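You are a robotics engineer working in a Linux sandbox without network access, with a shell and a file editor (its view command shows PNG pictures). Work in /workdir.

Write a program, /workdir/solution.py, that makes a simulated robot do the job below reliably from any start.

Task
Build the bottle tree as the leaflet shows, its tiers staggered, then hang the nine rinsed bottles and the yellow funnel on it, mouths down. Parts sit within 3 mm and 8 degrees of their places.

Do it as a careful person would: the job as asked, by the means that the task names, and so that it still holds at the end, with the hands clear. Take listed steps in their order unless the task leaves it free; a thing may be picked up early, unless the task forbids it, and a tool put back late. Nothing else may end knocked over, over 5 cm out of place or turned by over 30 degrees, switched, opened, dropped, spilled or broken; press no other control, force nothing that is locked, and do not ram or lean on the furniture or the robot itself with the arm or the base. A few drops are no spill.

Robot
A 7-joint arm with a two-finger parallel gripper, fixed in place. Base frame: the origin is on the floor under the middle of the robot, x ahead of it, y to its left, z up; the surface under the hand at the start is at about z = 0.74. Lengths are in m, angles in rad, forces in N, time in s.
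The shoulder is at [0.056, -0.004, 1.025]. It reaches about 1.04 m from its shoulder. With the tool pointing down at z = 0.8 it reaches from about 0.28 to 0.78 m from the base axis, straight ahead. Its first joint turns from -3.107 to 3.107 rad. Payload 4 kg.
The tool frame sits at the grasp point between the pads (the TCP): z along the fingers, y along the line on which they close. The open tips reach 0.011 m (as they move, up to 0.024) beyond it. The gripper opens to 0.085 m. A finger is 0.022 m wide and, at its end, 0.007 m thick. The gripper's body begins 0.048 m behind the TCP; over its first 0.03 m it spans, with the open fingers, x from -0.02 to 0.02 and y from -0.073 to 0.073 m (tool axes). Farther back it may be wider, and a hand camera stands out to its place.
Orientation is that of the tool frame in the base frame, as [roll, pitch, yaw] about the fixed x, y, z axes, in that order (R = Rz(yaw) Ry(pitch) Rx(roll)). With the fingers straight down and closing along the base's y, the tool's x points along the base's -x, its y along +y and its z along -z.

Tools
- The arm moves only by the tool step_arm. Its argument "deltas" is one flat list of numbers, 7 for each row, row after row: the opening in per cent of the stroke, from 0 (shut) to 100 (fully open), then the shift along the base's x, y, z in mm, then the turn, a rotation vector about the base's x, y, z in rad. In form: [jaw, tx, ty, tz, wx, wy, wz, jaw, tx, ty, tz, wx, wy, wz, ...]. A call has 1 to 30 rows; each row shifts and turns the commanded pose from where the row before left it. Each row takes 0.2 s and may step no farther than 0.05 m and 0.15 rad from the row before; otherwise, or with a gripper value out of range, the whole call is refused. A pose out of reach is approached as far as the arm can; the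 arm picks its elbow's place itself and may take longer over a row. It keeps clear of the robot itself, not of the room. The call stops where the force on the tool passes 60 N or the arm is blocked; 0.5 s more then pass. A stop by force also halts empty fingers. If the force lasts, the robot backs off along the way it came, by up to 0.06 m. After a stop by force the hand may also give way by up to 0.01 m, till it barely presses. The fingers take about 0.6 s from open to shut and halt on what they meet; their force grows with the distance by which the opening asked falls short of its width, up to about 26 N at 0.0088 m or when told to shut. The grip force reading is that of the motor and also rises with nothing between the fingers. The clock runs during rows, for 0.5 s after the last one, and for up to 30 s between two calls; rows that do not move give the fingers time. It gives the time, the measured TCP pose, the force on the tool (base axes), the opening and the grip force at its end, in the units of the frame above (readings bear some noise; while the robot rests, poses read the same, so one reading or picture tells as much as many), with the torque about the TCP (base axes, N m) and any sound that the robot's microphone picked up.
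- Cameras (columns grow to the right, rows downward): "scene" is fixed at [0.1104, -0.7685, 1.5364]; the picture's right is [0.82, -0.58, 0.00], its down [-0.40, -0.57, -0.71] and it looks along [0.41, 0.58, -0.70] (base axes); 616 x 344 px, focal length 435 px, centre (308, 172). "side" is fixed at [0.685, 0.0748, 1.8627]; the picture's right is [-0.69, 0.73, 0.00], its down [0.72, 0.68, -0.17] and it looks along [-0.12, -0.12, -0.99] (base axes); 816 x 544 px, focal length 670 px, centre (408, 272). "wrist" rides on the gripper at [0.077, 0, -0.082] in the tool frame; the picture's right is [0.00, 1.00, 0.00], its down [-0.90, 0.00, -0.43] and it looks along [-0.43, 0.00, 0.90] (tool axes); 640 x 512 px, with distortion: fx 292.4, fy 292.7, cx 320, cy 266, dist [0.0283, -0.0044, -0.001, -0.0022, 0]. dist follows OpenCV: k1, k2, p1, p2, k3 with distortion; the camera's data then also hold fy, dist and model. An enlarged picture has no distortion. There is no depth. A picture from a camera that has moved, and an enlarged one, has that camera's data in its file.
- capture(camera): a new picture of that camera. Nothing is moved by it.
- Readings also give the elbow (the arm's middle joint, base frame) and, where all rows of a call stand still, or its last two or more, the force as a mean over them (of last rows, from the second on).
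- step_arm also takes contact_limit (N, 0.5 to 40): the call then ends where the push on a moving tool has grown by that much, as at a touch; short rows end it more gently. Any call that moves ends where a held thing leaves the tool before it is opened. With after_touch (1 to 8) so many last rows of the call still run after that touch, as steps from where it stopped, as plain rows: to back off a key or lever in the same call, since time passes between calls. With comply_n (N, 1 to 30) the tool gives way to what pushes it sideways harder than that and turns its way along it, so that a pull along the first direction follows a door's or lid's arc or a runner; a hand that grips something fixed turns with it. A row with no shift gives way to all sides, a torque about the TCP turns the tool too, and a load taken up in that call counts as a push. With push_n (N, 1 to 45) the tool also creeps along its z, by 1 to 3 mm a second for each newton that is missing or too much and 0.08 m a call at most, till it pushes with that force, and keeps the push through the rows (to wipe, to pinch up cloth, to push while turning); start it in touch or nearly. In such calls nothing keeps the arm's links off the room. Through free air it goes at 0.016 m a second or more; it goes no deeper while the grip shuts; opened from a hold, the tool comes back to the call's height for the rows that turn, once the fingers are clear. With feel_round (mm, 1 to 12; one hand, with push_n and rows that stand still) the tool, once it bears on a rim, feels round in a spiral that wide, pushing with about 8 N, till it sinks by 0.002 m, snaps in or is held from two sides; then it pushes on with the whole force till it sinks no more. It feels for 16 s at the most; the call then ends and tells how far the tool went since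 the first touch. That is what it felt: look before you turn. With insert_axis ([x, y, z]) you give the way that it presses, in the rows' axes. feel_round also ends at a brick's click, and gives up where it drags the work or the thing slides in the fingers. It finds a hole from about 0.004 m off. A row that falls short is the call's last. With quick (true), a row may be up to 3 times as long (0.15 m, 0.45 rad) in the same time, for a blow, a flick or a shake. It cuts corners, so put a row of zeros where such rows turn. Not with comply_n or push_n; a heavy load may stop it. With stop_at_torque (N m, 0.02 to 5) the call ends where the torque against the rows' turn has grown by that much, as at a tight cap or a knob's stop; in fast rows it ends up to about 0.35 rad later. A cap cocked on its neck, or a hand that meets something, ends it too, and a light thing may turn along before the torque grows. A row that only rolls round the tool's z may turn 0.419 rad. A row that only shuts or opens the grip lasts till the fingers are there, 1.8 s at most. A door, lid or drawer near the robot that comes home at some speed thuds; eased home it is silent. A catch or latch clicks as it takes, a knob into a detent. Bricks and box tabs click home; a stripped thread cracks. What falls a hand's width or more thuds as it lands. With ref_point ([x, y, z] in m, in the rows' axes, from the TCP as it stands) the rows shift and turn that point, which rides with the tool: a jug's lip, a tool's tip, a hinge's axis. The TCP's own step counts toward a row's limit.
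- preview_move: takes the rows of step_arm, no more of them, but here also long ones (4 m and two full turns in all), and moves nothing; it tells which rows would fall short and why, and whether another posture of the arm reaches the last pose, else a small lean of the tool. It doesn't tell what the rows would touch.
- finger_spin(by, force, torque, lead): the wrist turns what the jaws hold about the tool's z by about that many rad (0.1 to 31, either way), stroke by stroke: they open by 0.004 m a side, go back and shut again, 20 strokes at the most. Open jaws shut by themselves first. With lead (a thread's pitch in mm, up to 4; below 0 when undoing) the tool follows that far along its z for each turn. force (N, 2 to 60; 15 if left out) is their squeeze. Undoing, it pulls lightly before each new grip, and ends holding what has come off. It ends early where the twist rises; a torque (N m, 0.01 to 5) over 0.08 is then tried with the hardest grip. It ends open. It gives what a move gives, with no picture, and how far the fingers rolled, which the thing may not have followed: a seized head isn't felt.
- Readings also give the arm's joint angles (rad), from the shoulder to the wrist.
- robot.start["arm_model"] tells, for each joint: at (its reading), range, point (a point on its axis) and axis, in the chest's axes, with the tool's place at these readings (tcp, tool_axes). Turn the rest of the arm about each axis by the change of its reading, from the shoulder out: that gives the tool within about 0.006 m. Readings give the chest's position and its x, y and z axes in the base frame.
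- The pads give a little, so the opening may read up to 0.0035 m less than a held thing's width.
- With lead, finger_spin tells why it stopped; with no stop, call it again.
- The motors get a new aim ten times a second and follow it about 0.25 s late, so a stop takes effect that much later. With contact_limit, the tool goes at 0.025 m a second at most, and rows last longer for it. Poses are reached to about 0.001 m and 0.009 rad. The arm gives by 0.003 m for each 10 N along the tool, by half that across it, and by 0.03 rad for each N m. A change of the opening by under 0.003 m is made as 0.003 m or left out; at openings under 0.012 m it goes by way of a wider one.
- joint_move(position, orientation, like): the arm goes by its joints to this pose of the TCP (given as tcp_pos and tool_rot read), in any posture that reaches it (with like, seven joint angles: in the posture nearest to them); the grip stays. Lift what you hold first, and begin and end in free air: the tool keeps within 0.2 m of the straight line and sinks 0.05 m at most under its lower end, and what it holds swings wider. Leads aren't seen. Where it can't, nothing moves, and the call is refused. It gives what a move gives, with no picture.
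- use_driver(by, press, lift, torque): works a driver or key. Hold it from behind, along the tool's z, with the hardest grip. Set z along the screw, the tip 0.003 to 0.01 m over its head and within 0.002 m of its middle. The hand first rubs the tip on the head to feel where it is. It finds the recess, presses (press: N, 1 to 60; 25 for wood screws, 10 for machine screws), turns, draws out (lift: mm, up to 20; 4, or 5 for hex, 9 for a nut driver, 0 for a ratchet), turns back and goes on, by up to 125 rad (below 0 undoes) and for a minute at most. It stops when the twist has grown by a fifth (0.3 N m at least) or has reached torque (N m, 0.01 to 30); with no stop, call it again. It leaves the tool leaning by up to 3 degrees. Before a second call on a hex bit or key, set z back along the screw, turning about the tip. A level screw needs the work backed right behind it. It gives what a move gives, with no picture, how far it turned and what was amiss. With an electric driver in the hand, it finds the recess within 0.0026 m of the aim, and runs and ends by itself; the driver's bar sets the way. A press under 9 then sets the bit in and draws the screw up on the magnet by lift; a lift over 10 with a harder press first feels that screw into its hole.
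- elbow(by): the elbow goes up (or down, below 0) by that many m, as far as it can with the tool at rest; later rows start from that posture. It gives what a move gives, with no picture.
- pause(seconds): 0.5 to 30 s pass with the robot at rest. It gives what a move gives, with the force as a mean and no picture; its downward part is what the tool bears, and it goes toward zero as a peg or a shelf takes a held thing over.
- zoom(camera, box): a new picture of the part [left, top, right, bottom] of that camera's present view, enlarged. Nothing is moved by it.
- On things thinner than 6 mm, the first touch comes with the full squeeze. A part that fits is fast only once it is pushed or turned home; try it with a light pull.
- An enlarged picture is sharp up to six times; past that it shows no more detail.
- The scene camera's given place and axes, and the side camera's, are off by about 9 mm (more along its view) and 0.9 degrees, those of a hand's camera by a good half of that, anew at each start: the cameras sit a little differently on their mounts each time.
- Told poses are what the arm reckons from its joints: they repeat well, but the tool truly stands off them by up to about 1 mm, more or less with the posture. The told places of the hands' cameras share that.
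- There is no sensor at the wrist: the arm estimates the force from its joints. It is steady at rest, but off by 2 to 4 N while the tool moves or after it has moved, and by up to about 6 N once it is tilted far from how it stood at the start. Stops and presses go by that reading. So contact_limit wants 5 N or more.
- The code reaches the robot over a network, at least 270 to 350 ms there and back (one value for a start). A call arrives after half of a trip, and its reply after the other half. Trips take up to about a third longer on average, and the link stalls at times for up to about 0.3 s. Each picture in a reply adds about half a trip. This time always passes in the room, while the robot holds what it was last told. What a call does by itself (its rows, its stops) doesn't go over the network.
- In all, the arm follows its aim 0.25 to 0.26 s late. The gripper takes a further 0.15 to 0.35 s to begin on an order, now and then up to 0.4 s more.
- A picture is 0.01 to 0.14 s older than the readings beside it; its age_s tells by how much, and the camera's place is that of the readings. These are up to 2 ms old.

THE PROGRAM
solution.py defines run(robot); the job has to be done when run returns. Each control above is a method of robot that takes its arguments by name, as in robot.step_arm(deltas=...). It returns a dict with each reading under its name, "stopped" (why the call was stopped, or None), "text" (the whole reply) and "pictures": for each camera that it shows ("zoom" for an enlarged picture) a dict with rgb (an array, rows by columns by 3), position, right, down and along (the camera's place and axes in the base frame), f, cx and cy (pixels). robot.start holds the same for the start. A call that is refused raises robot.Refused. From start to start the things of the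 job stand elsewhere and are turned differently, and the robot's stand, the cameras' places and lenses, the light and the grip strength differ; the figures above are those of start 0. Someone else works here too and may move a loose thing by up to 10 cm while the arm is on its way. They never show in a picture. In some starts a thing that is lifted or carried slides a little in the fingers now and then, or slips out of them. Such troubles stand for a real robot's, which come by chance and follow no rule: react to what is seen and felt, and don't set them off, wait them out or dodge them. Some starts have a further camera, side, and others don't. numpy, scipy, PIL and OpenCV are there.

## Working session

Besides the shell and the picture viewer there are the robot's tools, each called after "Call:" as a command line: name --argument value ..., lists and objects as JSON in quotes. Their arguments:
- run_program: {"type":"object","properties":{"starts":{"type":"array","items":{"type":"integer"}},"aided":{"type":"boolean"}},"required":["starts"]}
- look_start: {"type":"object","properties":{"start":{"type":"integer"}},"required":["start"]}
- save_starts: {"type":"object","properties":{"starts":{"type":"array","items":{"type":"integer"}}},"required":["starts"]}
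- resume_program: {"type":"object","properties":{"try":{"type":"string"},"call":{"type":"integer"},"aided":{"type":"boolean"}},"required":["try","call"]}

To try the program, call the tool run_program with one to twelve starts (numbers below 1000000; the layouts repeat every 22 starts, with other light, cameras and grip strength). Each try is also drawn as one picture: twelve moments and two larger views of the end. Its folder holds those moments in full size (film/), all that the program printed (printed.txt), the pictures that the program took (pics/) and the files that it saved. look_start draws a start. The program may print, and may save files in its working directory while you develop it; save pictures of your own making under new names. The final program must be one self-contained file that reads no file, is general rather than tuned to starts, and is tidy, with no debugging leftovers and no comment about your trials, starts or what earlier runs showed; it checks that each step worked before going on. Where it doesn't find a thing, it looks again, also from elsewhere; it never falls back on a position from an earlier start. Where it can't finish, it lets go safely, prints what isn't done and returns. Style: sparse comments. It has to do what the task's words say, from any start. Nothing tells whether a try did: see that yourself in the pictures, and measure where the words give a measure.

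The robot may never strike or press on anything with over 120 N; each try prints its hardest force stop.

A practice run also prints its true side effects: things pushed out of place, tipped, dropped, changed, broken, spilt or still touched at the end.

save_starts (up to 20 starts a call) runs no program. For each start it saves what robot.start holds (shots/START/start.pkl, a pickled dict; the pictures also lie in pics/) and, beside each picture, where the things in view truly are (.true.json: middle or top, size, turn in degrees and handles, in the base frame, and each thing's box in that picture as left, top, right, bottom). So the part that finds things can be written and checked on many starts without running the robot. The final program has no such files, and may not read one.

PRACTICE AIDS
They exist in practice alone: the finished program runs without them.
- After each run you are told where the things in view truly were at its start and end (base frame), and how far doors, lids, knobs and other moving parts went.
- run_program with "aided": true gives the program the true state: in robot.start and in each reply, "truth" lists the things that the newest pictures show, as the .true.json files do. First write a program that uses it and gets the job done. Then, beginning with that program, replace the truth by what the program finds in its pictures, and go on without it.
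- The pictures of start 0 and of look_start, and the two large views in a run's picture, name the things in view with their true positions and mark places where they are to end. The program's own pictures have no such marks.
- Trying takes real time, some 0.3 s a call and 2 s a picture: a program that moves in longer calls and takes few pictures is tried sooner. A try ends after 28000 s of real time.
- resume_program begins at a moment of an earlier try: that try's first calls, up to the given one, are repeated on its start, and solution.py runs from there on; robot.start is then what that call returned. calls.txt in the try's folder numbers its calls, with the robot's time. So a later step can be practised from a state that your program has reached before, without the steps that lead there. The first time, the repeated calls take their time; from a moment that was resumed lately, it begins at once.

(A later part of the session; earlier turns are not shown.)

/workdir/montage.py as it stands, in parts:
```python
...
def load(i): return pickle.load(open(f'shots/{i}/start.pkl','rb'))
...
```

View /workdir/pics/m_scene0.jpg

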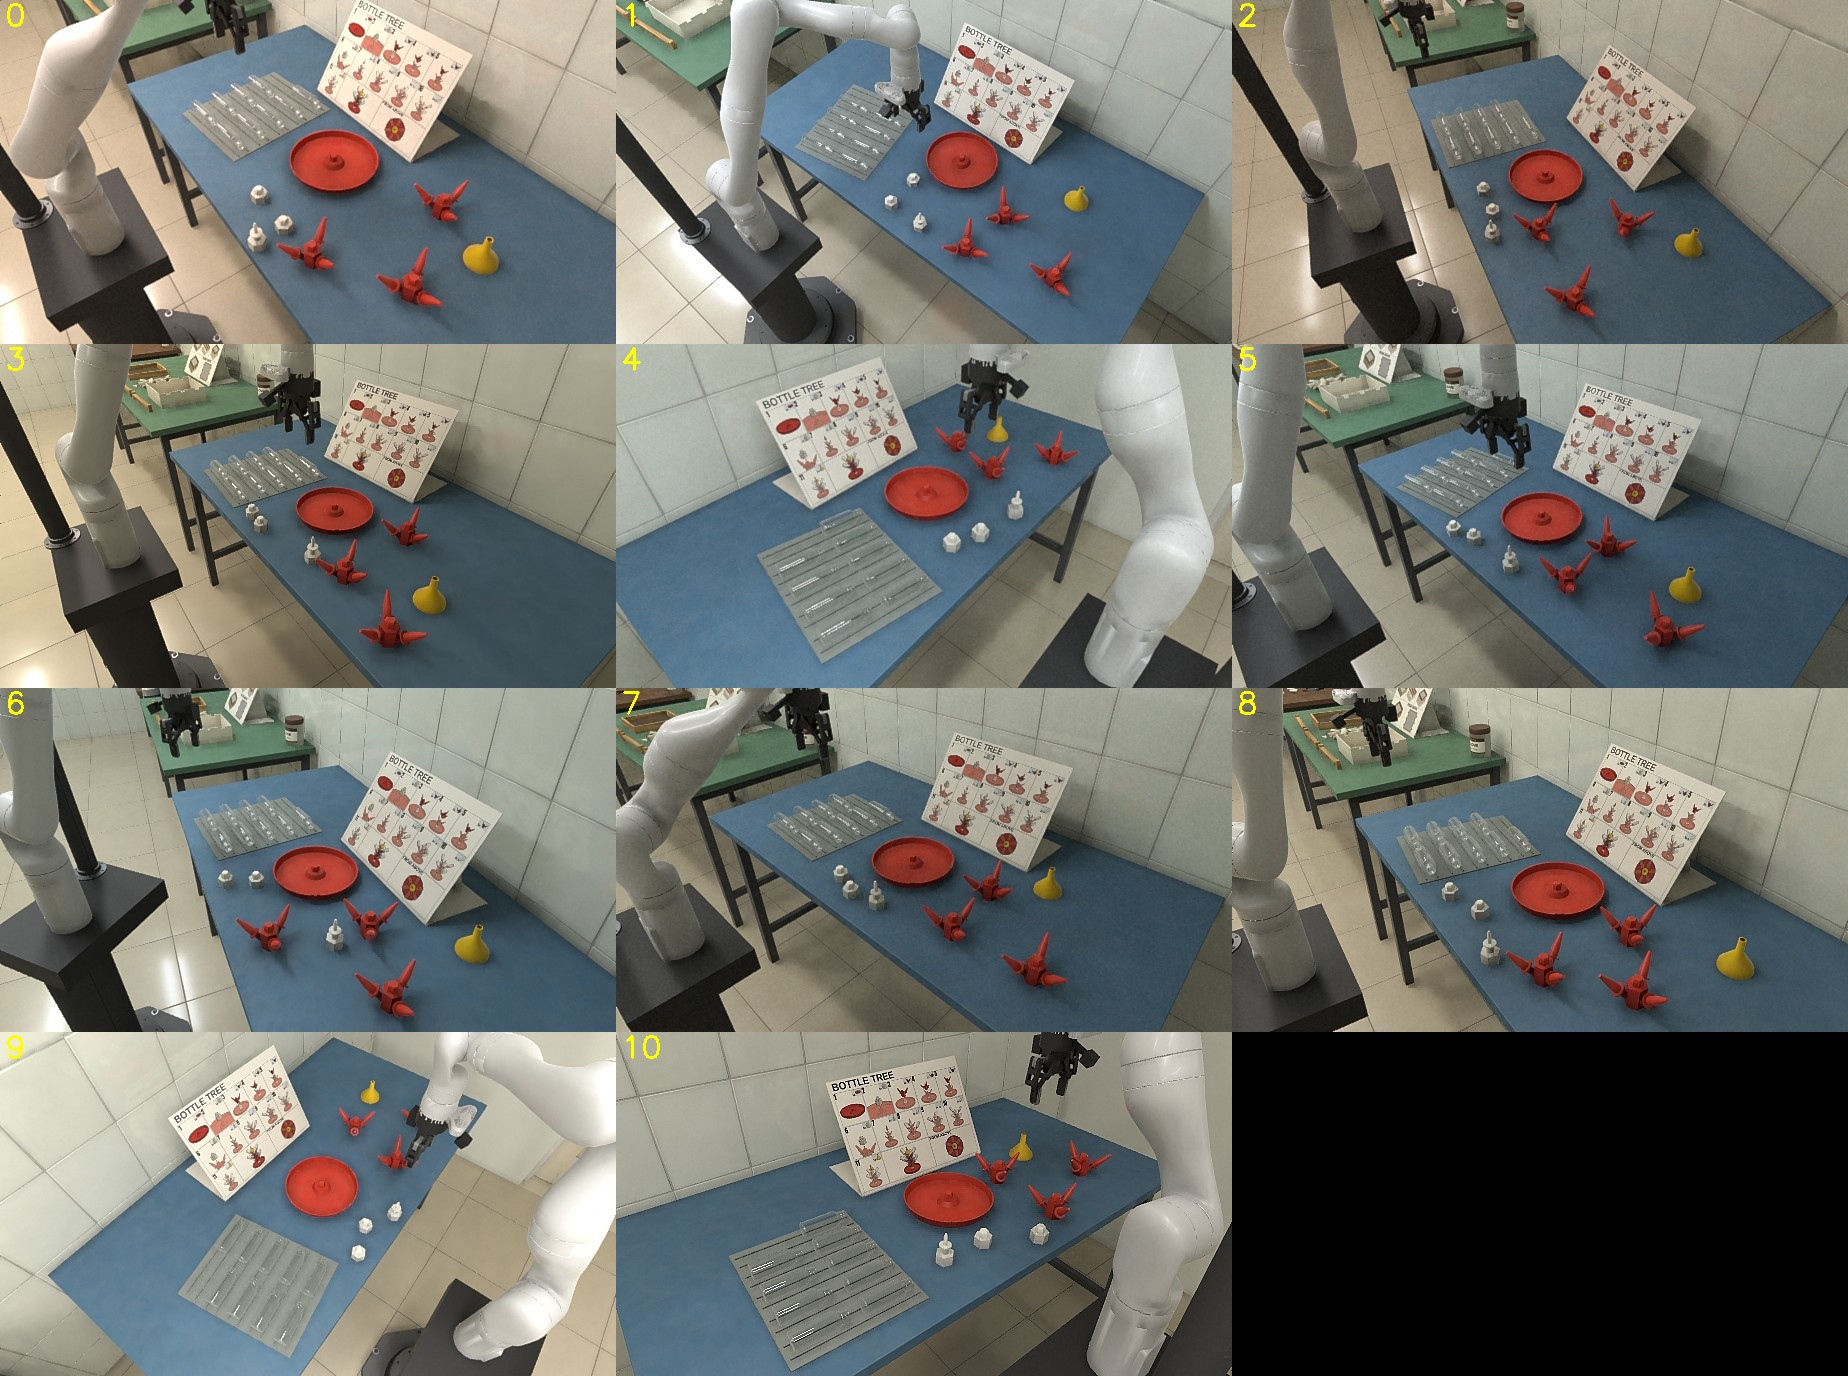

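View /workdir/pics/m_scene1.jpg

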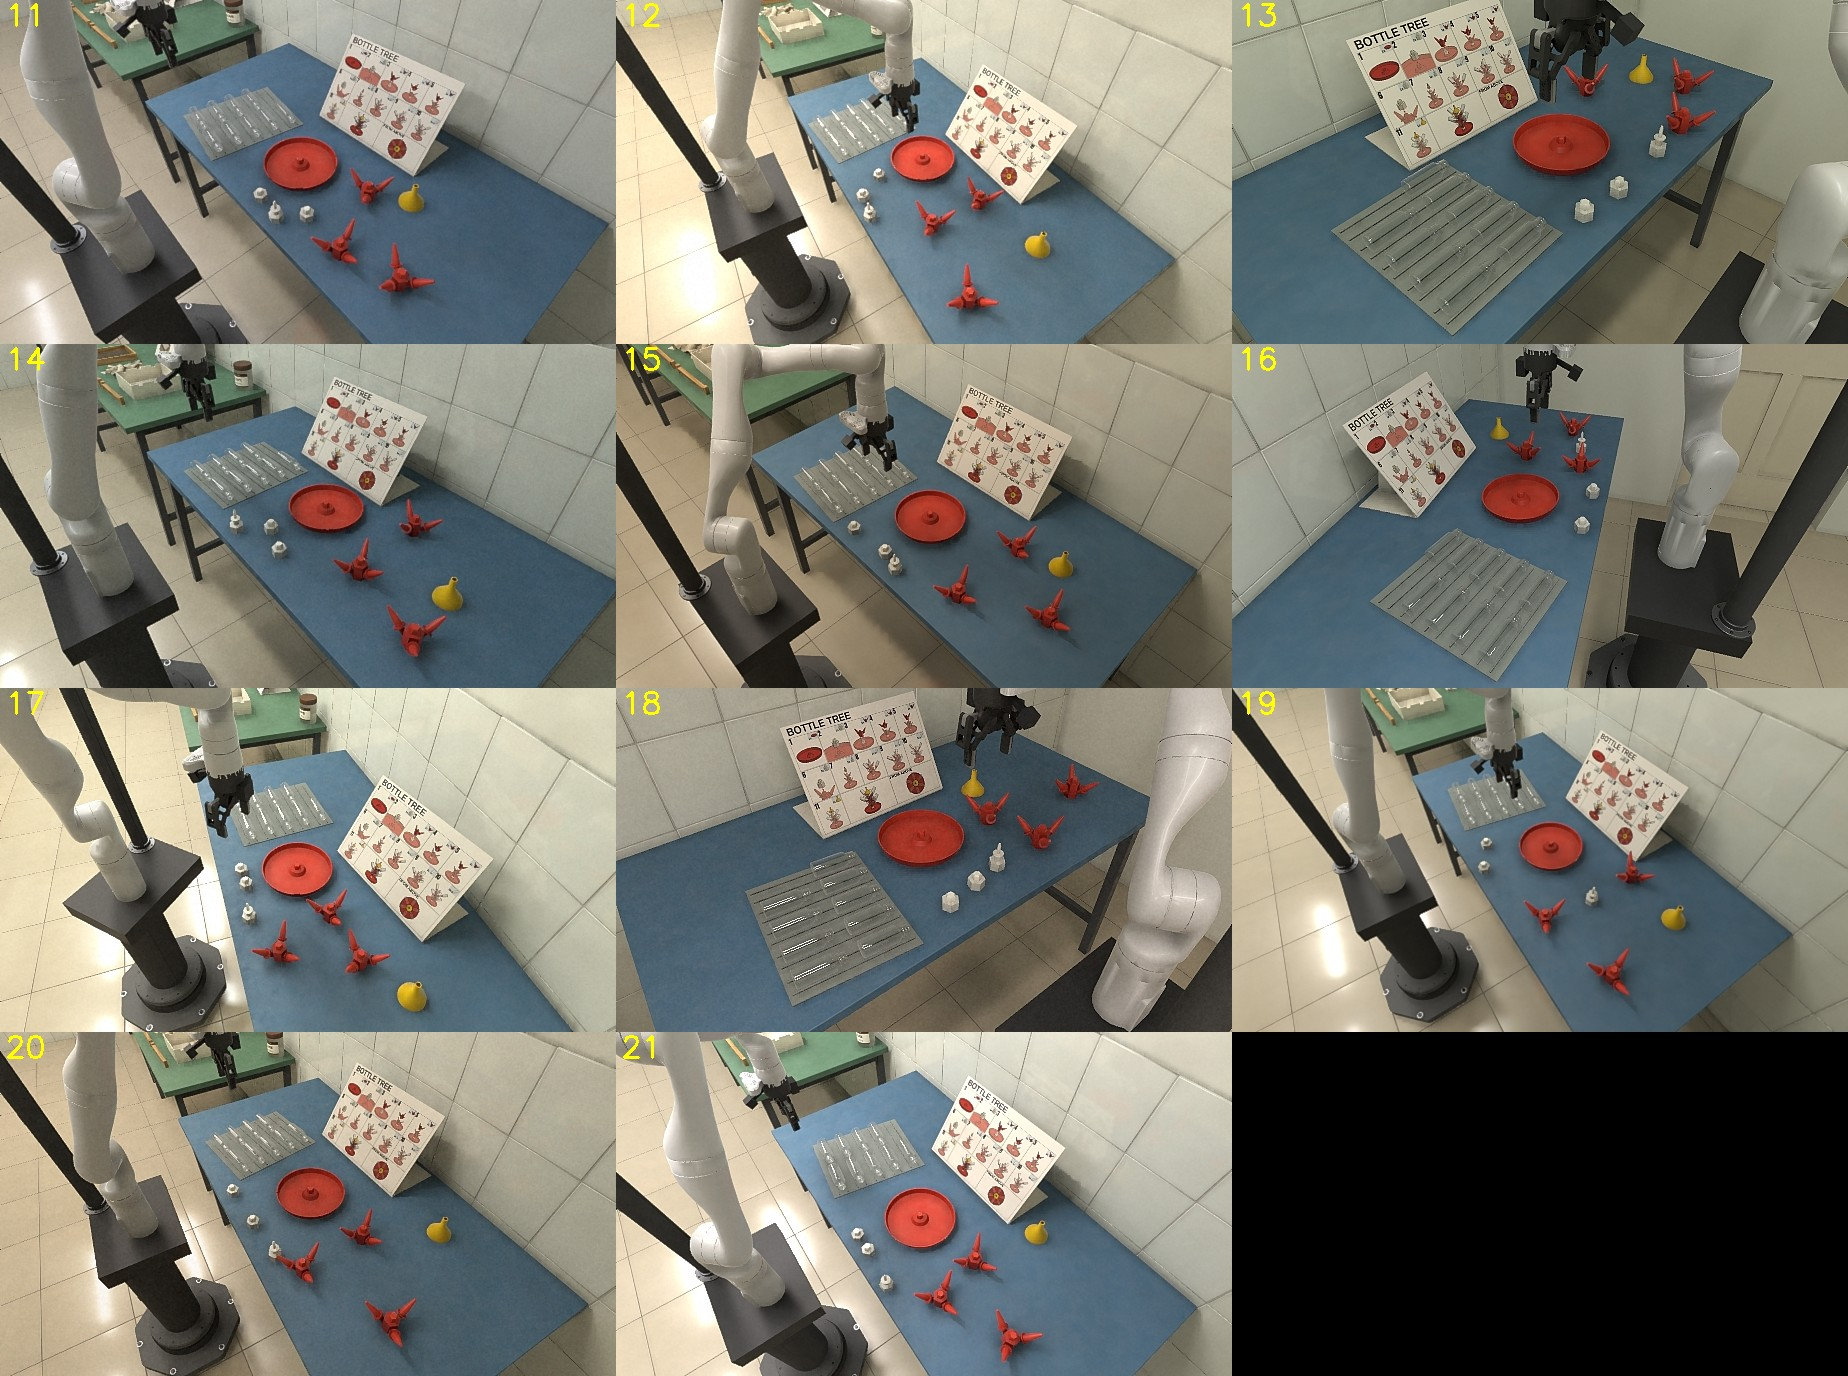

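```bash
cd /workdir; cat > truth.py <<'E'
import json,glob,numpy as np
def truth(i):
    T=[]
    for f in sorted(glob.glob(f'shots/{i}/pics/*.true.json')):
        for t in json.load(open(f))['things']:
            if not any(u['name']==t['name'] and u.get('centre')==t.get('centre') for u in T): T.append(t)
    return T
if __name__=='__main__':
  for i in range(22):
    T=truth(i)
    print('---',i, set(t['name'] for t in T)-{'drip dish','white spacer','peg tier','rinsed bottle','top spike'})
    for n in ('drip dish','white spacer','top spike','peg tier'):
        print('  ',n,[(*t['centre'][:2],t['yaw']) for t in T if t['name']==n], [t for t in T if t['name']==n][0]['size'],[t for t in T if t['name']==n][0]['foot_top_z'])
    B=[t for t in T if t['name']=='rinsed bottle']
    c=np.array([t['centre'] for t in B])
    print('   bottles',len(B),c.min(0),c.max(0),set(t['yaw'] for t in B),B[0]['size'], 'rmax',np.hypot(c[:,0]-.056,c[:,1]).max().round(3))
E
python3 truth.py
```

```text
--- 0 set()
   drip dish [(0.63, -0.112, 18.0)] [0.232, 0.232, 0.034] [0.74, 0.774]
   white spacer [(0.408, -0.217, 111.0), (0.41, -0.103, 65.0)] [0.036, 0.042, 0.04] [0.74, 0.78]
   top spike [(0.337, -0.22, 126.0)] [0.036, 0.042, 0.076] [0.74, 0.816]
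   peg tier [(0.411, -0.343, -89.0), (0.522, -0.519, -94.0), (0.72, -0.378, 119.0)] [0.11, 0.126, 0.072] [0.74, 0.812]
   bottles 9 [0.439 0.126 0.763] [0.727 0.285 0.763] {-175.0} [0.039, 0.039, 0.108] rmax 0.688
--- 1 set()
   drip dish [(0.648, -0.289, 90.0)] [0.232, 0.232, 0.034] [0.74, 0.774]
   white spacer [(0.489, -0.218, -134.0), (0.382, -0.219, 74.0)] [0.036, 0.042, 0.04] [0.74, 0.78]
   top spike [(0.378, -0.337, -158.0)] [0.036, 0.042, 0.076] [0.74, 0.816]
   peg tier [(0.398, -0.507, -92.0), (0.468, -0.712, 116.0), (0.56, -0.532, -79.0)] [0.11, 0.126, 0.072] [0.74, 0.812]
   bottles 9 [ 0.396 -0.018  0.763] [0.692 0.156 0.763] {-171.0} [0.039, 0.039, 0.108] rmax 0.637
--- 2 set()
   drip dish [(0.596, -0.074, 86.0)] [0.232, 0.232, 0.034] [0.74, 0.774]
   white spacer [(0.394, -0.139, 42.0), (0.4, -0.047, 175.0)] [0.036, 0.042, 0.04] [0.74, 0.78]
   top spike [(0.363, -0.216, 36.0)] [0.036, 0.042, 0.076] [0.74, 0.816]
   peg tier [(0.481, -0.278, -97.0), (0.47, -0.495, -88.0), (0.703, -0.334, 100.0)] [0.11, 0.126, 0.072] [0.74, 0.812]
   bottles 9 [0.375 0.162 0.763] [0.651 0.314 0.763] {177.0} [0.039, 0.039, 0.108] rmax 0.617
--- 3 set()
   drip dish [(0.63, -0.163, 99.0)] [0.232, 0.232, 0.034] [0.74, 0.774]
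   white spacer [(0.422, -0.036, -78.0), (0.413, -0.104, -39.0)] [0.036, 0.042, 0.04] [0.74, 0.78]
   top spike [(0.455, -0.296, 173.0)] [0.036, 0.042, 0.076] [0.74, 0.816]
   peg tier [(0.478, -0.412, -90.0), (0.444, -0.594, -69.0), (0.702, -0.398, -98.0)] [0.11, 0.126, 0.072] [0.74, 0.812]
   bottles 9 [0.438 0.089 0.763] [0.713 0.245 0.763] {176.0} [0.039, 0.039, 0.108] rmax 0.663
--- 4 set()
   drip dish [(0.649, -0.16, 100.0)] [0.232, 0.232, 0.034] [0.74, 0.774]
   white spacer [(0.47, -0.048, -57.0), (0.44, -0.122, -53.0)] [0.036, 0.042, 0.04] [0.74, 0.78]
   top spike [(0.422, -0.253, 102.0)] [0.036, 0.042, 0.076] [0.74, 0.816]
   peg tier [(0.569, -0.38, -94.0), (0.451, -0.55, 170.0), (0.743, -0.432, -89.0)] [0.11, 0.126, 0.072] [0.74, 0.812]
   bottles 9 [0.451 0.079 0.763] [0.721 0.272 0.763] {168.0} [0.039, 0.039, 0.108] rmax 0.67
--- 5 set()
   drip dish [(0.667, -0.107, 71.0)] [0.232, 0.232, 0.034] [0.74, 0.774]
   white spacer [(0.473, -0.048, -157.0), (0.453, 0.02, 172.0)] [0.036, 0.042, 0.04] [0.74, 0.78]
   top spike [(0.478, -0.199, -85.0)] [0.036, 0.042, 0.076] [0.74, 0.816]
   peg tier [(0.526, -0.353, -128.0), (0.584, -0.59, -60.0), (0.705, -0.342, -74.0)] [0.11, 0.126, 0.072] [0.74, 0.812]
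   bottles 9 [0.491 0.152 0.763] [0.789 0.329 0.763] {-169.0} [0.039, 0.039, 0.108] rmax 0.761
--- 6 set()
   drip dish [(0.54, 0.386, -137.0)] [0.232, 0.232, 0.034] [0.74, 0.774]
   white spacer [(0.332, 0.263, -168.0), (0.409, 0.291, -131.0)] [0.036, 0.042, 0.04] [0.74, 0.78]
   top spike [(0.673, 0.161, 13.0)] [0.036, 0.042, 0.076] [0.74, 0.816]
   peg tier [(0.552, 0.095, -45.0), (0.806, 0.049, -172.0), (0.747, 0.235, 46.0)] [0.11, 0.126, 0.072] [0.74, 0.812]
   bottles 9 [0.115 0.424 0.763] [0.4   0.672 0.763] {-131.0} [0.039, 0.039, 0.108] rmax 0.722
--- 7 set()
   drip dish [(0.631, -0.161, -99.0)] [0.232, 0.232, 0.034] [0.74, 0.774]
   white spacer [(0.452, -0.065, -29.0), (0.427, -0.137, 178.0)] [0.036, 0.042, 0.04] [0.74, 0.78]
   top spike [(0.444, -0.217, 136.0)] [0.036, 0.042, 0.076] [0.74, 0.816]
   peg tier [(0.483, -0.434, -124.0), (0.505, -0.636, -106.0), (0.66, -0.418, -104.0)] [0.11, 0.126, 0.072] [0.74, 0.812]
   bottles 9 [0.486 0.113 0.763] [0.761 0.27  0.763] {176.0} [0.039, 0.039, 0.108] rmax 0.714
--- 8 set()
   drip dish [(0.664, -0.068, 69.0)] [0.232, 0.232, 0.034] [0.74, 0.774]
   white spacer [(0.436, 0.067, 118.0), (0.463, -0.039, 59.0)] [0.036, 0.042, 0.04] [0.74, 0.78]
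   top spike [(0.411, -0.184, -41.0)] [0.036, 0.042, 0.076] [0.74, 0.816]
   peg tier [(0.469, -0.309, -95.0), (0.58, -0.45, -91.0), (0.707, -0.301, 1.0)] [0.11, 0.126, 0.072] [0.74, 0.812]
   bottles 9 [0.438 0.192 0.763] [0.712 0.366 0.763] {172.0} [0.039, 0.039, 0.108] rmax 0.694
--- 9 set()
   drip dish [(0.639, -0.15, -107.0)] [0.232, 0.232, 0.034] [0.74, 0.774]
   white spacer [(0.419, -0.024, 27.0), (0.451, -0.113, 44.0)] [0.036, 0.042, 0.04] [0.74, 0.78]
   top spike [(0.403, -0.202, -179.0)] [0.036, 0.042, 0.076] [0.74, 0.816]
   peg tier [(0.508, -0.394, -65.0), (0.539, -0.618, -74.0), (0.71, -0.425, 0.0)] [0.11, 0.126, 0.072] [0.74, 0.812]
   bottles 9 [0.452 0.109 0.763] [0.747 0.28  0.763] {-171.0} [0.039, 0.039, 0.108] rmax 0.708
--- 10 set()
   drip dish [(0.597, -0.086, -88.0)] [0.232, 0.232, 0.034] [0.74, 0.774]
   white spacer [(0.424, -0.041, -152.0), (0.358, -0.157, 67.0)] [0.036, 0.042, 0.04] [0.74, 0.78]
   top spike [(0.433, 0.065, -17.0)] [0.036, 0.042, 0.076] [0.74, 0.816]
   peg tier [(0.397, -0.276, -91.0), (0.481, -0.472, 98.0), (0.595, -0.284, -95.0)] [0.11, 0.126, 0.072] [0.74, 0.812]
   bottles 9 [0.407 0.222 0.763] [0.683 0.371 0.763] {178.0} [0.039, 0.039, 0.108] rmax 0.67
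--- 11 set()
   drip dish [(0.588, -0.026, -176.0)] [0.232, 0.232, 0.034] [0.74, 0.774]
   white spacer [(0.416, -0.053, -82.0), (0.473, -0.193, 68.0)] [0.036, 0.042, 0.04] [0.74, 0.78]
   top spike [(0.406, -0.14, 105.0)] [0.036, 0.042, 0.076] [0.74, 0.816]
   peg tier [(0.475, -0.332, 17.0), (0.514, -0.505, -64.0), (0.65, -0.238, 92.0)] [0.11, 0.126, 0.072] [0.74, 0.812]
   bottles 9 [0.434 0.203 0.763] [0.707 0.384 0.763] {171.0} [0.039, 0.039, 0.108] rmax 0.699
--- 12 set()
   drip dish [(0.617, -0.119, 85.0)] [0.232, 0.232, 0.034] [0.74, 0.774]
   white spacer [(0.443, -0.113, 22.0), (0.356, -0.166, 58.0)] [0.036, 0.042, 0.04] [0.74, 0.78]
   top spike [(0.341, -0.251, -35.0)] [0.036, 0.042, 0.076] [0.74, 0.816]
   peg tier [(0.481, -0.371, 101.0), (0.449, -0.644, -60.0), (0.665, -0.375, 89.0)] [0.11, 0.126, 0.072] [0.74, 0.812]
   bottles 9 [0.371 0.101 0.763] [0.656 0.255 0.763] {-177.0} [0.039, 0.039, 0.108] rmax 0.612
--- 13 set()
   drip dish [(0.62, -0.159, 14.0)] [0.232, 0.232, 0.034] [0.74, 0.774]
   white spacer [(0.438, -0.011, 154.0), (0.426, -0.115, -145.0)] [0.036, 0.042, 0.04] [0.74, 0.78]
   top spike [(0.437, -0.297, 24.0)] [0.036, 0.042, 0.076] [0.74, 0.816]
   peg tier [(0.427, -0.426, -158.0), (0.518, -0.614, -150.0), (0.747, -0.405, 17.0)] [0.11, 0.126, 0.072] [0.74, 0.812]
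   bottles 9 [0.47  0.13  0.763] [0.749 0.276 0.763] {-179.0} [0.039, 0.039, 0.108] rmax 0.707
--- 14 set()
   drip dish [(0.671, -0.106, -88.0)] [0.232, 0.232, 0.034] [0.74, 0.774]
   white spacer [(0.448, -0.173, 108.0), (0.484, -0.08, 106.0)] [0.036, 0.042, 0.04] [0.74, 0.78]
   top spike [(0.406, -0.014, 91.0)] [0.036, 0.042, 0.076] [0.74, 0.816]
   peg tier [(0.566, -0.381, -88.0), (0.532, -0.584, -21.0), (0.79, -0.341, 180.0)] [0.11, 0.126, 0.072] [0.74, 0.812]
   bottles 9 [0.454 0.168 0.763] [0.734 0.314 0.763] {-179.0} [0.039, 0.039, 0.108] rmax 0.7
--- 15 set()
   drip dish [(0.63, -0.1, -60.0)] [0.232, 0.232, 0.034] [0.74, 0.774]
   white spacer [(0.417, 0.03, -58.0), (0.428, -0.112, -14.0)] [0.036, 0.042, 0.04] [0.74, 0.78]
   top spike [(0.41, -0.179, -72.0)] [0.036, 0.042, 0.076] [0.74, 0.816]
   peg tier [(0.492, -0.369, 24.0), (0.596, -0.615, -107.0), (0.723, -0.37, 116.0)] [0.11, 0.126, 0.072] [0.74, 0.812]
   bottles 9 [0.432 0.148 0.763] [0.707 0.312 0.763] {174.0} [0.039, 0.039, 0.108] rmax 0.668
--- 16 set()
   drip dish [(0.512, -0.114, -116.0)] [0.232, 0.232, 0.034] [0.74, 0.774]
   white spacer [(0.312, -0.035, -143.0), (0.307, -0.203, -75.0)] [0.036, 0.042, 0.04] [0.74, 0.78]
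   top spike [(0.391, -0.467, -108.0)] [0.036, 0.042, 0.076] [0.74, 0.816]
   peg tier [(0.372, -0.351, -83.0), (0.443, -0.571, 93.0), (0.567, -0.379, -94.0)] [0.11, 0.126, 0.072] [0.74, 0.812]
   bottles 9 [0.367 0.142 0.763] [0.632 0.353 0.763] {164.0} [0.039, 0.039, 0.108] rmax 0.624
--- 17 set()
   drip dish [(0.49, 0.305, -127.0)] [0.232, 0.232, 0.034] [0.74, 0.774]
   white spacer [(0.328, 0.218, 91.0), (0.375, 0.175, 139.0)] [0.036, 0.042, 0.04] [0.74, 0.78]
   top spike [(0.45, 0.075, 19.0)] [0.036, 0.042, 0.076] [0.74, 0.816]
   peg tier [(0.583, 0.026, 105.0), (0.777, 0.093, 137.0), (0.672, 0.171, -46.0)] [0.11, 0.126, 0.072] [0.74, 0.812]
   bottles 9 [0.137 0.399 0.763] [0.425 0.647 0.763] {-132.0} [0.039, 0.039, 0.108] rmax 0.709
--- 18 set()
   drip dish [(0.672, -0.001, -19.0)] [0.232, 0.232, 0.034] [0.74, 0.774]
   white spacer [(0.441, 0.089, -66.0), (0.456, -0.004, 14.0)] [0.036, 0.042, 0.04] [0.74, 0.78]
   top spike [(0.475, -0.091, -64.0)] [0.036, 0.042, 0.076] [0.74, 0.816]
   peg tier [(0.467, -0.262, -97.0), (0.587, -0.52, -44.0), (0.629, -0.224, -93.0)] [0.11, 0.126, 0.072] [0.74, 0.812]
   bottles 9 [0.437 0.24  0.763] [0.711 0.41  0.763] {173.0} [0.039, 0.039, 0.108] rmax 0.716
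--- 19 set()
   drip dish [(0.604, -0.164, -19.0)] [0.232, 0.232, 0.034] [0.74, 0.774]
   white spacer [(0.409, -0.028, -1.0), (0.352, -0.124, 8.0)] [0.036, 0.042, 0.04] [0.74, 0.78]
   top spike [(0.588, -0.428, 77.0)] [0.036, 0.042, 0.076] [0.74, 0.816]
   peg tier [(0.436, -0.412, 0.0), (0.473, -0.672, -103.0), (0.736, -0.429, 177.0)] [0.11, 0.126, 0.072] [0.74, 0.812]
   bottles 9 [0.421 0.114 0.763] [0.694 0.294 0.763] {171.0} [0.039, 0.039, 0.108] rmax 0.648
--- 20 set()
   drip dish [(0.588, -0.148, -57.0)] [0.232, 0.232, 0.034] [0.74, 0.774]
   white spacer [(0.362, -0.009, -38.0), (0.369, -0.169, 20.0)] [0.036, 0.042, 0.04] [0.74, 0.78]
   top spike [(0.378, -0.311, 94.0)] [0.036, 0.042, 0.076] [0.74, 0.816]
   peg tier [(0.42, -0.415, -98.0), (0.528, -0.624, 124.0), (0.634, -0.405, -83.0)] [0.11, 0.126, 0.072] [0.74, 0.812]
   bottles 9 [0.412 0.118 0.763] [0.706 0.287 0.763] {-172.0} [0.039, 0.039, 0.108] rmax 0.669
--- 21 set()
   drip dish [(0.559, -0.054, 27.0)] [0.232, 0.232, 0.034] [0.74, 0.774]
   white spacer [(0.36, 0.006, -9.0), (0.36, -0.059, -19.0)] [0.036, 0.042, 0.04] [0.74, 0.78]
   top spike [(0.348, -0.186, -51.0)] [0.036, 0.042, 0.076] [0.74, 0.816]
   peg tier [(0.446, -0.33, -91.0), (0.531, -0.489, 84.0), (0.602, -0.297, -78.0)] [0.11, 0.126, 0.072] [0.74, 0.812]
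   bottles 9 [0.416 0.209 0.763] [0.688 0.391 0.763] {170.0} [0.039, 0.039, 0.108] rmax 0.687
```

```bash
cd /workdir; mkdir -p dev; cat > dev/base.py <<'E'
import numpy as np, cv2
from scipy.spatial.transform import Rotation as Rot
from PIL import Image

def rot_of(r): return Rot.from_euler('xyz', r['tool_rot']).as_matrix()
def down(yaw):
    # tool x at this heading, fingers down
    x=np.array([np.cos(yaw),np.sin(yaw),0]); z=np.array([0,0,-1.])
    return np.column_stack([x,np.cross(z,x),z])
class Arm:
    def __init__(s,robot):
        s.r=robot; s.last=robot.start; s.p=np.array(s.last['tcp_pos']); s.R=rot_of(s.last); s.jaw=100
    def rows(s,p,R,step=0.045,turn=0.14,p0=None,R0=None):
        p0=s.p if p0 is None else p0; R0=s.R if R0 is None else R0
        d=np.array(p)-p0; w=Rot.from_matrix(R@R0.T).as_rotvec()
        n=max(1,int(np.ceil(max(np.linalg.norm(d)/step,np.linalg.norm(w)/turn))))
        return [[s.jaw,*(d*1000/n),*(w/n)] for _ in range(n)]
    def go(s,p,R=None,step=0.045,**kw):
        R=s.R if R is None else R
        rows=s.rows(p,R,step)
        for k in range(0,len(rows),30):
            s.last=s.r.step_arm(deltas=[float(v) for r in rows[k:k+30] for v in r],**kw)
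            if s.last['stopped']: break
        s.p=np.array(p,float); s.R=R
        return s.last
E
cat > dev/e1.py <<'E'
def run(robot):
    a=Arm(robot)
    r=robot.zoom(camera='scene',box=[310,0,480,170]); print(r['text'], r.keys())
    r=a.go([0.60,-0.08,1.05]); print(r['text'], r.keys(), r['pictures'].keys())
    R=Rot.from_euler('y',-0.5).as_matrix()@a.R
    r=a.go([0.68,-0.08,1.00],R); print(r['text'])
    r=robot.capture(camera='wrist'); print(r['text'])
    r=robot.zoom(camera='wrist',box=[160,0,480,256]); print(r['text'],{k:v for k,v in r['pictures']['zoom'].items() if k!='rgb'},r['pictures']['zoom']['rgb'].shape)
    r=robot.zoom(camera='wrist',box=[160,150,480,406])
    print(robot.preview_move(deltas=[100,300,0,0,0,0,0]))
E
cat dev/base.py dev/e1.py > solution.py
```

```text
(no output)
```

Call:
run_program --starts '[0]' --aided true

```text
start 0: the program ran to its end; ended at 6 s after 7 calls; force stops 0; side effects: none; picture: runs/003_start0/film.png
truly, at the start (base frame, m): drip dish middle [0.63, -0.112, 0.757], turned 18.0 degrees; white spacer middle [0.408, -0.217, 0.76], turned 111.0 degrees; peg tier middle [0.411, -0.343, 0.776], turned -89.0 degrees; rinsed bottle middle [0.452, 0.126, 0.763], turned -175.0 degrees; rinsed bottle middle [0.439, 0.265, 0.763], turned -175.0 degrees; rinsed bottle middle [0.521, 0.132, 0.763], turned -175.0 degrees; peg tier middle [0.522, -0.519, 0.776], turned -94.0 degrees; rinsed bottle middle [0.507, 0.272, 0.763], turned -175.0 degrees; rinsed bottle middle [0.589, 0.139, 0.763], turned -175.0 degrees; rinsed bottle middle [0.576, 0.278, 0.763], turned -175.0 degrees; peg tier middle [0.72, -0.378, 0.776], turned 119.0 degrees; rinsed bottle middle [0.658, 0.145, 0.763],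 turned -175.0 degrees; rinsed bottle middle [0.645, 0.285, 0.763], turned -175.0 degrees; rinsed bottle middle [0.727, 0.152, 0.763], turned -175.0 degrees; white spacer middle [0.41, -0.103, 0.76], turned 65.0 degrees; top spike middle [0.337, -0.22, 0.778], turned 126.0 degrees
truly, at the end (base frame, m): drip dish middle [0.63, -0.112, 0.757], turned 18.0 degrees; white spacer middle [0.408, -0.217, 0.76], turned 111.0 degrees; peg tier middle [0.411, -0.343, 0.776], turned -89.0 degrees; rinsed bottle middle [0.452, 0.126, 0.763], turned -175.0 degrees; rinsed bottle middle [0.439, 0.265, 0.763], turned -175.0 degrees; rinsed bottle middle [0.521, 0.132, 0.763], turned -175.0 degrees; peg tier middle [0.522, -0.519, 0.776], turned -94.0 degrees; rinsed bottle middle [0.507, 0.272, 0.763], turned -175.0 degrees; rinsed bottle middle [0.589, 0.139, 0.763], turned -175.0 degrees; rinsed bottle middle [0.576, 0.278, 0.763], turned -175.0 degrees; peg tier middle [0.72, -0.378, 0.776], turned 119.0 degrees; rinsed bottle middle [0.658, 0.145, 0.763], turned -175.0 degrees; rinsed bottle middle [0.645, 0.285, 0.763], turned -175.0 degrees; rinsed bottle middle [0.727, 0.152, 0.763], turned -175.0 degrees; white spacer middle [0.41, -0.103, 0.76], turned 65.0 degrees; top spike middle [0.337, -0.22, 0.778], turned 126.0 degrees
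 short by 0.092 m and 0.0 rad; no clear posture reaches the last pose from here; it does with the tool turned by [0.0, -0.524, 0.0] rad about the base axes)', 'truth': [{'name': 'drip dish', 'centre': [0.63, -0.112, 0.757], 'size': [0.232, 0.232, 0.034], 'yaw': 18.0, 'tilt': 0, 'foot_top_z': [0.74, 0.774]}, {'name': 'white spacer', 'centre': [0.408, -0.217, 0.76], 'size': [0.036, 0.042, 0.04], 'yaw': 111.0, 'tilt': 0, 'foot_top_z': [0.74, 0.78]}, {'name': 'peg tier', 'centre': [0.411, -0.343, 0.776], 'size': [0.11, 0.126, 0.072], 'yaw': -89.0, 'tilt': 0, 'foot_top_z': [0.74, 0.812]}, {'name': 'rinsed bottle', 'centre': [0.452, 0.126, 0.763], 'size': [0.039, 0.039, 0.108], 'yaw': -175.0, 'tilt': 90, 'foot_top_z': [0.742, 0.785]}, {'name': 'rinsed bottle', 'centre': [0.439, 0.265, 0.763], 'size': [0.039, 0.039, 0.108], 'yaw': -175.0, 'tilt': 90, 'foot_top_z': [0.742, 0.785]}, {'name': 'rinsed bottle', 'centre': [0.521, 0.132, 0.763], 'size': [0.039, 0.039, 0.108], 'yaw': -175.0, 'tilt': 90, 'foot_top_z': [0.742, 0.785]}, {'name': 'peg tier', 'centre': [0.522, -0.519, 0.776], 'size': [0.11, 0.126, 0.072], 'yaw': -94.0, 'tilt': 0, 'foot_top_z': [0.74, 0.812]}, {'name': 'rinsed bottle', 'centre': [0.507, 0.272, 0.763], 'size': [0.039, 0.039, 0.108], 'yaw': -175.0, 'tilt': 90, 'foot_top_z': [0.742, 0.785]}, {'name': 'rinsed bottle', 'centre': [0.589, 0.139, 0.763], 'size': [0.039, 0.039, 0.108], 'yaw': -175.0, 'tilt': 90, 'foot_top_z': [0.742, 0.785]}, {'name': 'rinsed bottle', 'centre': [0.576, 0.278, 0.763], 'size': [0.039, 0.039, 0.108], 'yaw': -175.0, 'tilt': 90, 'foot_top_z': [0.742, 0.785]}, {'name': 'peg tier', 'centre': [0.72, -0.378, 0.776], 'size': [0.11, 0.126, 0.072], 'yaw': 119.0, 'tilt': 0, 'foot_top_z': [0.74, 0.812]}, {'name': 'rinsed bottle', 'centre': [0.658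, 0.145, 0.763], 'size': [0.039, 0.039, 0.108], 'yaw': -175.0, 'tilt': 90, 'foot_top_z': [0.742, 0.785]}, {'name': 'rinsed bottle', 'centre': [0.645, 0.285, 0.763], 'size': [0.039, 0.039, 0.108], 'yaw': -175.0, 'tilt': 90, 'foot_top_z': [0.742, 0.785]}, {'name': 'rinsed bottle', 'centre': [0.727, 0.152, 0.763], 'size': [0.039, 0.039, 0.108], 'yaw': -175.0, 'tilt': 90, 'foot_top_z': [0.742, 0.785]}, {'name': 'white spacer', 'centre': [0.41, -0.103, 0.76], 'size': [0.036, 0.042, 0.04], 'yaw': 65.0, 'tilt': 0, 'foot_top_z': [0.74, 0.78]}, {'name': 'top spike', 'centre': [0.337, -0.22, 0.778], 'size': [0.036, 0.042, 0.076], 'yaw': 126.0, 'tilt': 0, 'foot_top_z': [0.74, 0.816]}], 'pictures': {}}
```

```bash
cd /workdir; ls -R runs/003_start0; cut -c1-600 runs/003_start0/printed.txt; cat runs/003_start0/calls.txt | cut -c1-200
```

```text
runs/003_start0:
calls.txt
film
film.png
pics
printed.txt
solution.py

runs/003_start0/film:
00_0s.png
01_0s.png
02_0s.png
03_5s.png
04_5s.png
05_5s.png
06_5s.png
07_5s.png
08_5s.png
09_6s.png
10_6s.png
11_6s.png

runs/003_start0/pics:
000_scene.json
000_scene.png
000_side.json
000_side.png
000_wrist.json
000_wrist.png
001_zoom.json
001_zoom.png
004_wrist.json
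004_wrist.png
005_zoom.json
005_zoom.png
006_zoom.json
006_zoom.png
2.02 times; it has an f, cx and cy of its own dict_keys(['stopped', 'text', '2.02 times; it has an f, cx and cy of its own', 'truth', 'pictures'])
time_s: 2.4
tcp_pos: [0.5995, -0.0807, 1.0499]
tool_rot: [3.14, -0.002, -3.142]
ft_force: [1.7, -1.0, -0.9]
moment: [0.14, 0.17, -0.02]
width: 0.0853
grip_force: 0.2
joint angles: [-0.628, 0.902, -1.381, 1.009, 0.904, 1.778, 2.754]
elbow: [0.318, -0.2, 1.29]
joints allow a turn about the tool's z of: [6.283, -0.349]
chest position: [0.0002, 0.0001, 1.0247]
chest axes: [[1.0, 0.0, 0.0], [0.0, 1.0, 0.0], [0.0, 0.0, 1.0]] dict_keys(['stopped', 'text', 'time_s', 'tcp_pos', 'tool_rot', 'ft_force', 'moment', 'width', 'grip_force', 'joint angles', 'elbow', "joints allow a turn about the tool's z of", 'chest position', 'chest axes', 'truth', 'pictures']) dict_keys([])
time_s: 4.0
tcp_pos: [0.6803, -0.0803, 1.0011]
tool_rot: [3.14, 0.497, 3.14]
ft_force: [-2.0, 0.8, -1.3]
moment: [-0.23, -0.55, -0.12]
width: 0.0853
grip_force: 0.0
joint angles: [-0.846, 0.922, -1.438, 1.485, 1.206, 1.107, 2.487]
elbow: [0.2711, -0.255, 1.284]
joints allow a turn about the tool's z of: [6.283, -0.524]
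chest position: [0.0002, 0.0001, 1.0247]
chest axes: [[1.0, 0.0, 0.0], [0.0, 1.0, 0.0], [0.0, 0.0, 1.0]]
taken
2.02 times; it has an f, cx and cy of its own {'position': array([ 0.5733, -0.0801,  1.0353]), 'right': array([0.0019, 1.    , 0.0014]), 'down': array([ 0.5867, -0.0023,  0.8098]), 'along': array([ 8.098e-01, -7.000e-04, -5.867e-01]), 'f': 589.5, 'cx': 318.8, 'cy': 527.2, 'age_s': 0.027} (512, 640, 3)
{'stopped': None, 'text': 'would fall short: row 1 (row 1: joint 7 at its end (1 is at the shoulder); short by 0.092 m and 0.0 rad; no clear posture reaches the last pose from here; it does with the tool turned by [0.0, -0.524, 0.0] rad about the base axes)', 'would fall short': 'row 1 (row 1: joint 7 at its end (1 is at the shoulder); short by 0.092 m and 0.0 rad; no clear posture reaches the last pose from here; it does with the tool turned by [0.0, -0.524, 0.0] rad about the base axes)', 'truth': [{'name': 'drip dish', 'centre': [0.63, -0.112, 0.757], 'size': [0.232, 0.232, 0.034], 'yaw': 1
1 0.2 s zoom
2 2.4 s step_arm
3 4.0 s step_arm
4 4.3 s capture
5 4.8 s zoom
6 5.3 s zoom
7 5.8 s preview_move
```

View /workdir/runs/003_start0/pics/005_zoom.png

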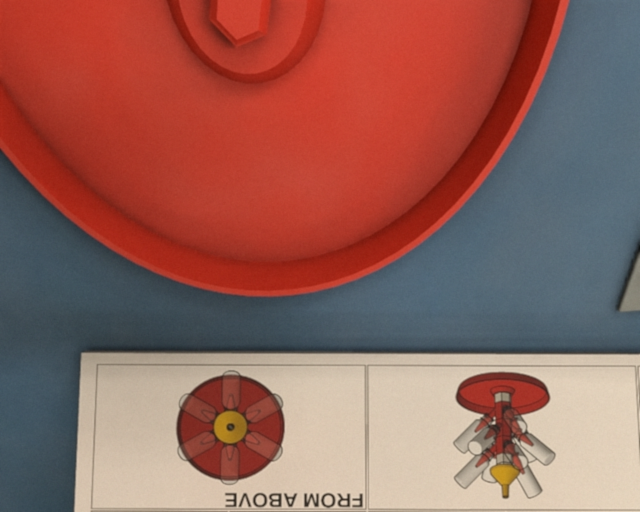

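View /workdir/runs/003_start0/pics/004_wrist.png

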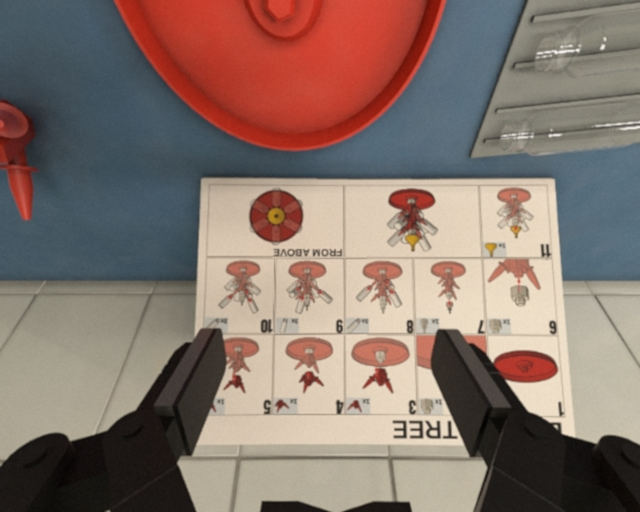

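View /workdir/runs/003_start0/pics/001_zoom.png

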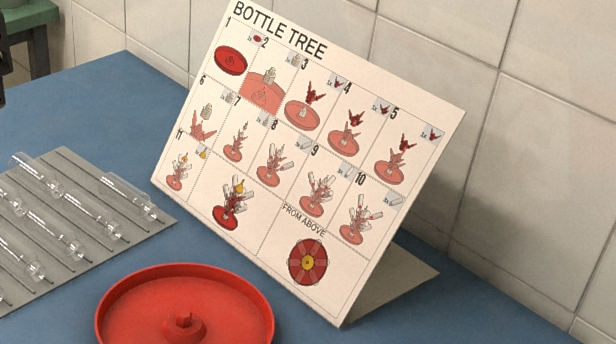

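```bash
cd /workdir; cat > dev/e1.py <<'E'
def run(robot):
    a=Arm(robot)
    R=Rot.from_euler('y',-1.0).as_matrix()@a.R
    r=a.go([0.66,-0.02,1.08],R); print(r['text'])
    r=robot.capture(camera='wrist')
    for y in (60,160,260):
        for x in (140,260,380):
            robot.zoom(camera='wrist',box=[x,y-20,x+150,y+100])
E
cat dev/base.py dev/e1.py > solution.py
```

```text
(no output)
```

Call:
run_program --starts '[0]'

```text
start 0: the program ran to its end; ended at 8 s after 11 calls; force stops 0; side effects: none; picture: runs/004_start0/film.png
truly, at the start (base frame, m): drip dish middle [0.63, -0.112, 0.757], turned 18.0 degrees; white spacer middle [0.408, -0.217, 0.76], turned 111.0 degrees; peg tier middle [0.411, -0.343, 0.776], turned -89.0 degrees; rinsed bottle middle [0.452, 0.126, 0.763], turned -175.0 degrees; rinsed bottle middle [0.439, 0.265, 0.763], turned -175.0 degrees; rinsed bottle middle [0.521, 0.132, 0.763], turned -175.0 degrees; peg tier middle [0.522, -0.519, 0.776], turned -94.0 degrees; rinsed bottle middle [0.507, 0.272, 0.763], turned -175.0 degrees; rinsed bottle middle [0.589, 0.139, 0.763], turned -175.0 degrees; rinsed bottle middle [0.576, 0.278, 0.763], turned -175.0 degrees; peg tier middle [0.72, -0.378, 0.776], turned 119.0 degrees; rinsed bottle middle [0.658, 0.145, 0.763], turned -175.0 degrees; rinsed bottle middle [0.645, 0.285, 0.763], turned -175.0 degrees; rinsed bottle middle [0.727, 0.152, 0.763], turned -175.0 degrees; white spacer middle [0.41, -0.103, 0.76], turned 65.0 degrees; top spike middle [0.337, -0.22, 0.778], turned 126.0 degrees
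truly, at the end (base frame, m): drip dish middle [0.63, -0.112, 0.757], turned 18.0 degrees; white spacer middle [0.408, -0.217, 0.76], turned 111.0 degrees; peg tier middle [0.411, -0.343, 0.776], turned -89.0 degrees; rinsed bottle middle [0.452, 0.126, 0.763], turned -175.0 degrees; rinsed bottle middle [0.439, 0.265, 0.763], turned -175.0 degrees; rinsed bottle middle [0.521, 0.132, 0.763], turned -175.0 degrees; peg tier middle [0.522, -0.519, 0.776], turned -94.0 degrees; rinsed bottle middle [0.507, 0.272, 0.763], turned -175.0 degrees; rinsed bottle middle [0.589, 0.139, 0.763], turned -175.0 degrees; rinsed bottle middle [0.576, 0.278, 0.763], turned -175.0 degrees; peg tier middle [0.72, -0.378, 0.776], turned 119.0 degrees; rinsed bottle middle [0.658, 0.145, 0.763], turned -175.0 degrees; rinsed bottle middle [0.645, 0.285, 0.763], turned -175.0 degrees; rinsed bottle middle [0.727, 0.152, 0.763], turned -175.0 degrees; white spacer middle [0.41, -0.103, 0.76], turned 65.0 degrees; top spike middle [0.337, -0.22, 0.778], turned 126.0 degrees
time_s: 2.6
tcp_pos: [0.6592, -0.0191, 1.0806]
tool_rot: [-3.14, 0.995, -3.138]
ft_force: [-0.6, -0.4, -2.0]
moment: [-0.12, -0.59, -0.06]
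width: 0.0853
grip_force: 0.0
joint angles: [-0.977, 0.532, -1.306, 1.97, 1.813, 0.51, 1.614]
elbow: [0.168, -0.1779, 1.3901]
joints allow a turn about the tool's z of: [5.236, -2.793]
chest position: [0.0002, 0.0001, 1.0247]
chest axes: [[1.0, 0.0, 0.0], [0.0, 1.0, 0.0], [0.0, 0.0, 1.0]]
```

```bash
cd /workdir; cat > mont.py <<'E'
import sys,glob,numpy as np
from PIL import Image
import cv2
def mont(files,out,cols=3,w=None,rot=False):
    ims=[]
    for f in files:
        im=np.array(Image.open(f).convert('RGB')) if isinstance(f,str) else f
        if rot: im=im[::-1,::-1].copy()
        if w: im=cv2.resize(im,(w,int(w*im.shape[0]/im.shape[1])),interpolation=cv2.INTER_AREA)
        if isinstance(f,str): cv2.putText(im,f.split('/')[-1][:-4],(5,18),0,0.55,(255,255,0),2)
        ims.append(im)
    H=max(m.shape[0] for m in ims);W=max(m.shape[1] for m in ims)
    ims=[np.pad(m,((0,H-m.shape[0]),(0,W-m.shape[1]),(0,0))) for m in ims]
    while len(ims)%cols: ims.append(np.zeros_like(ims[0]))
    Image.fromarray(np.vstack([np.hstack(ims[k:k+cols]) for k in range(0,len(ims),cols)])).save(out,quality=92)
if __name__=='__main__':
    out,cols,w=sys.argv[1],int(sys.argv[2]),int(sys.argv[3])
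    mont(sys.argv[4:],out,cols,w or None)
E
python3 -c "
from mont import *
mont(sorted(glob.glob('runs/004_start0/pics/*zoom.png'))[::-1],'pics/leaf.jpg',3,None,True)"
```

```text
(no output)
```

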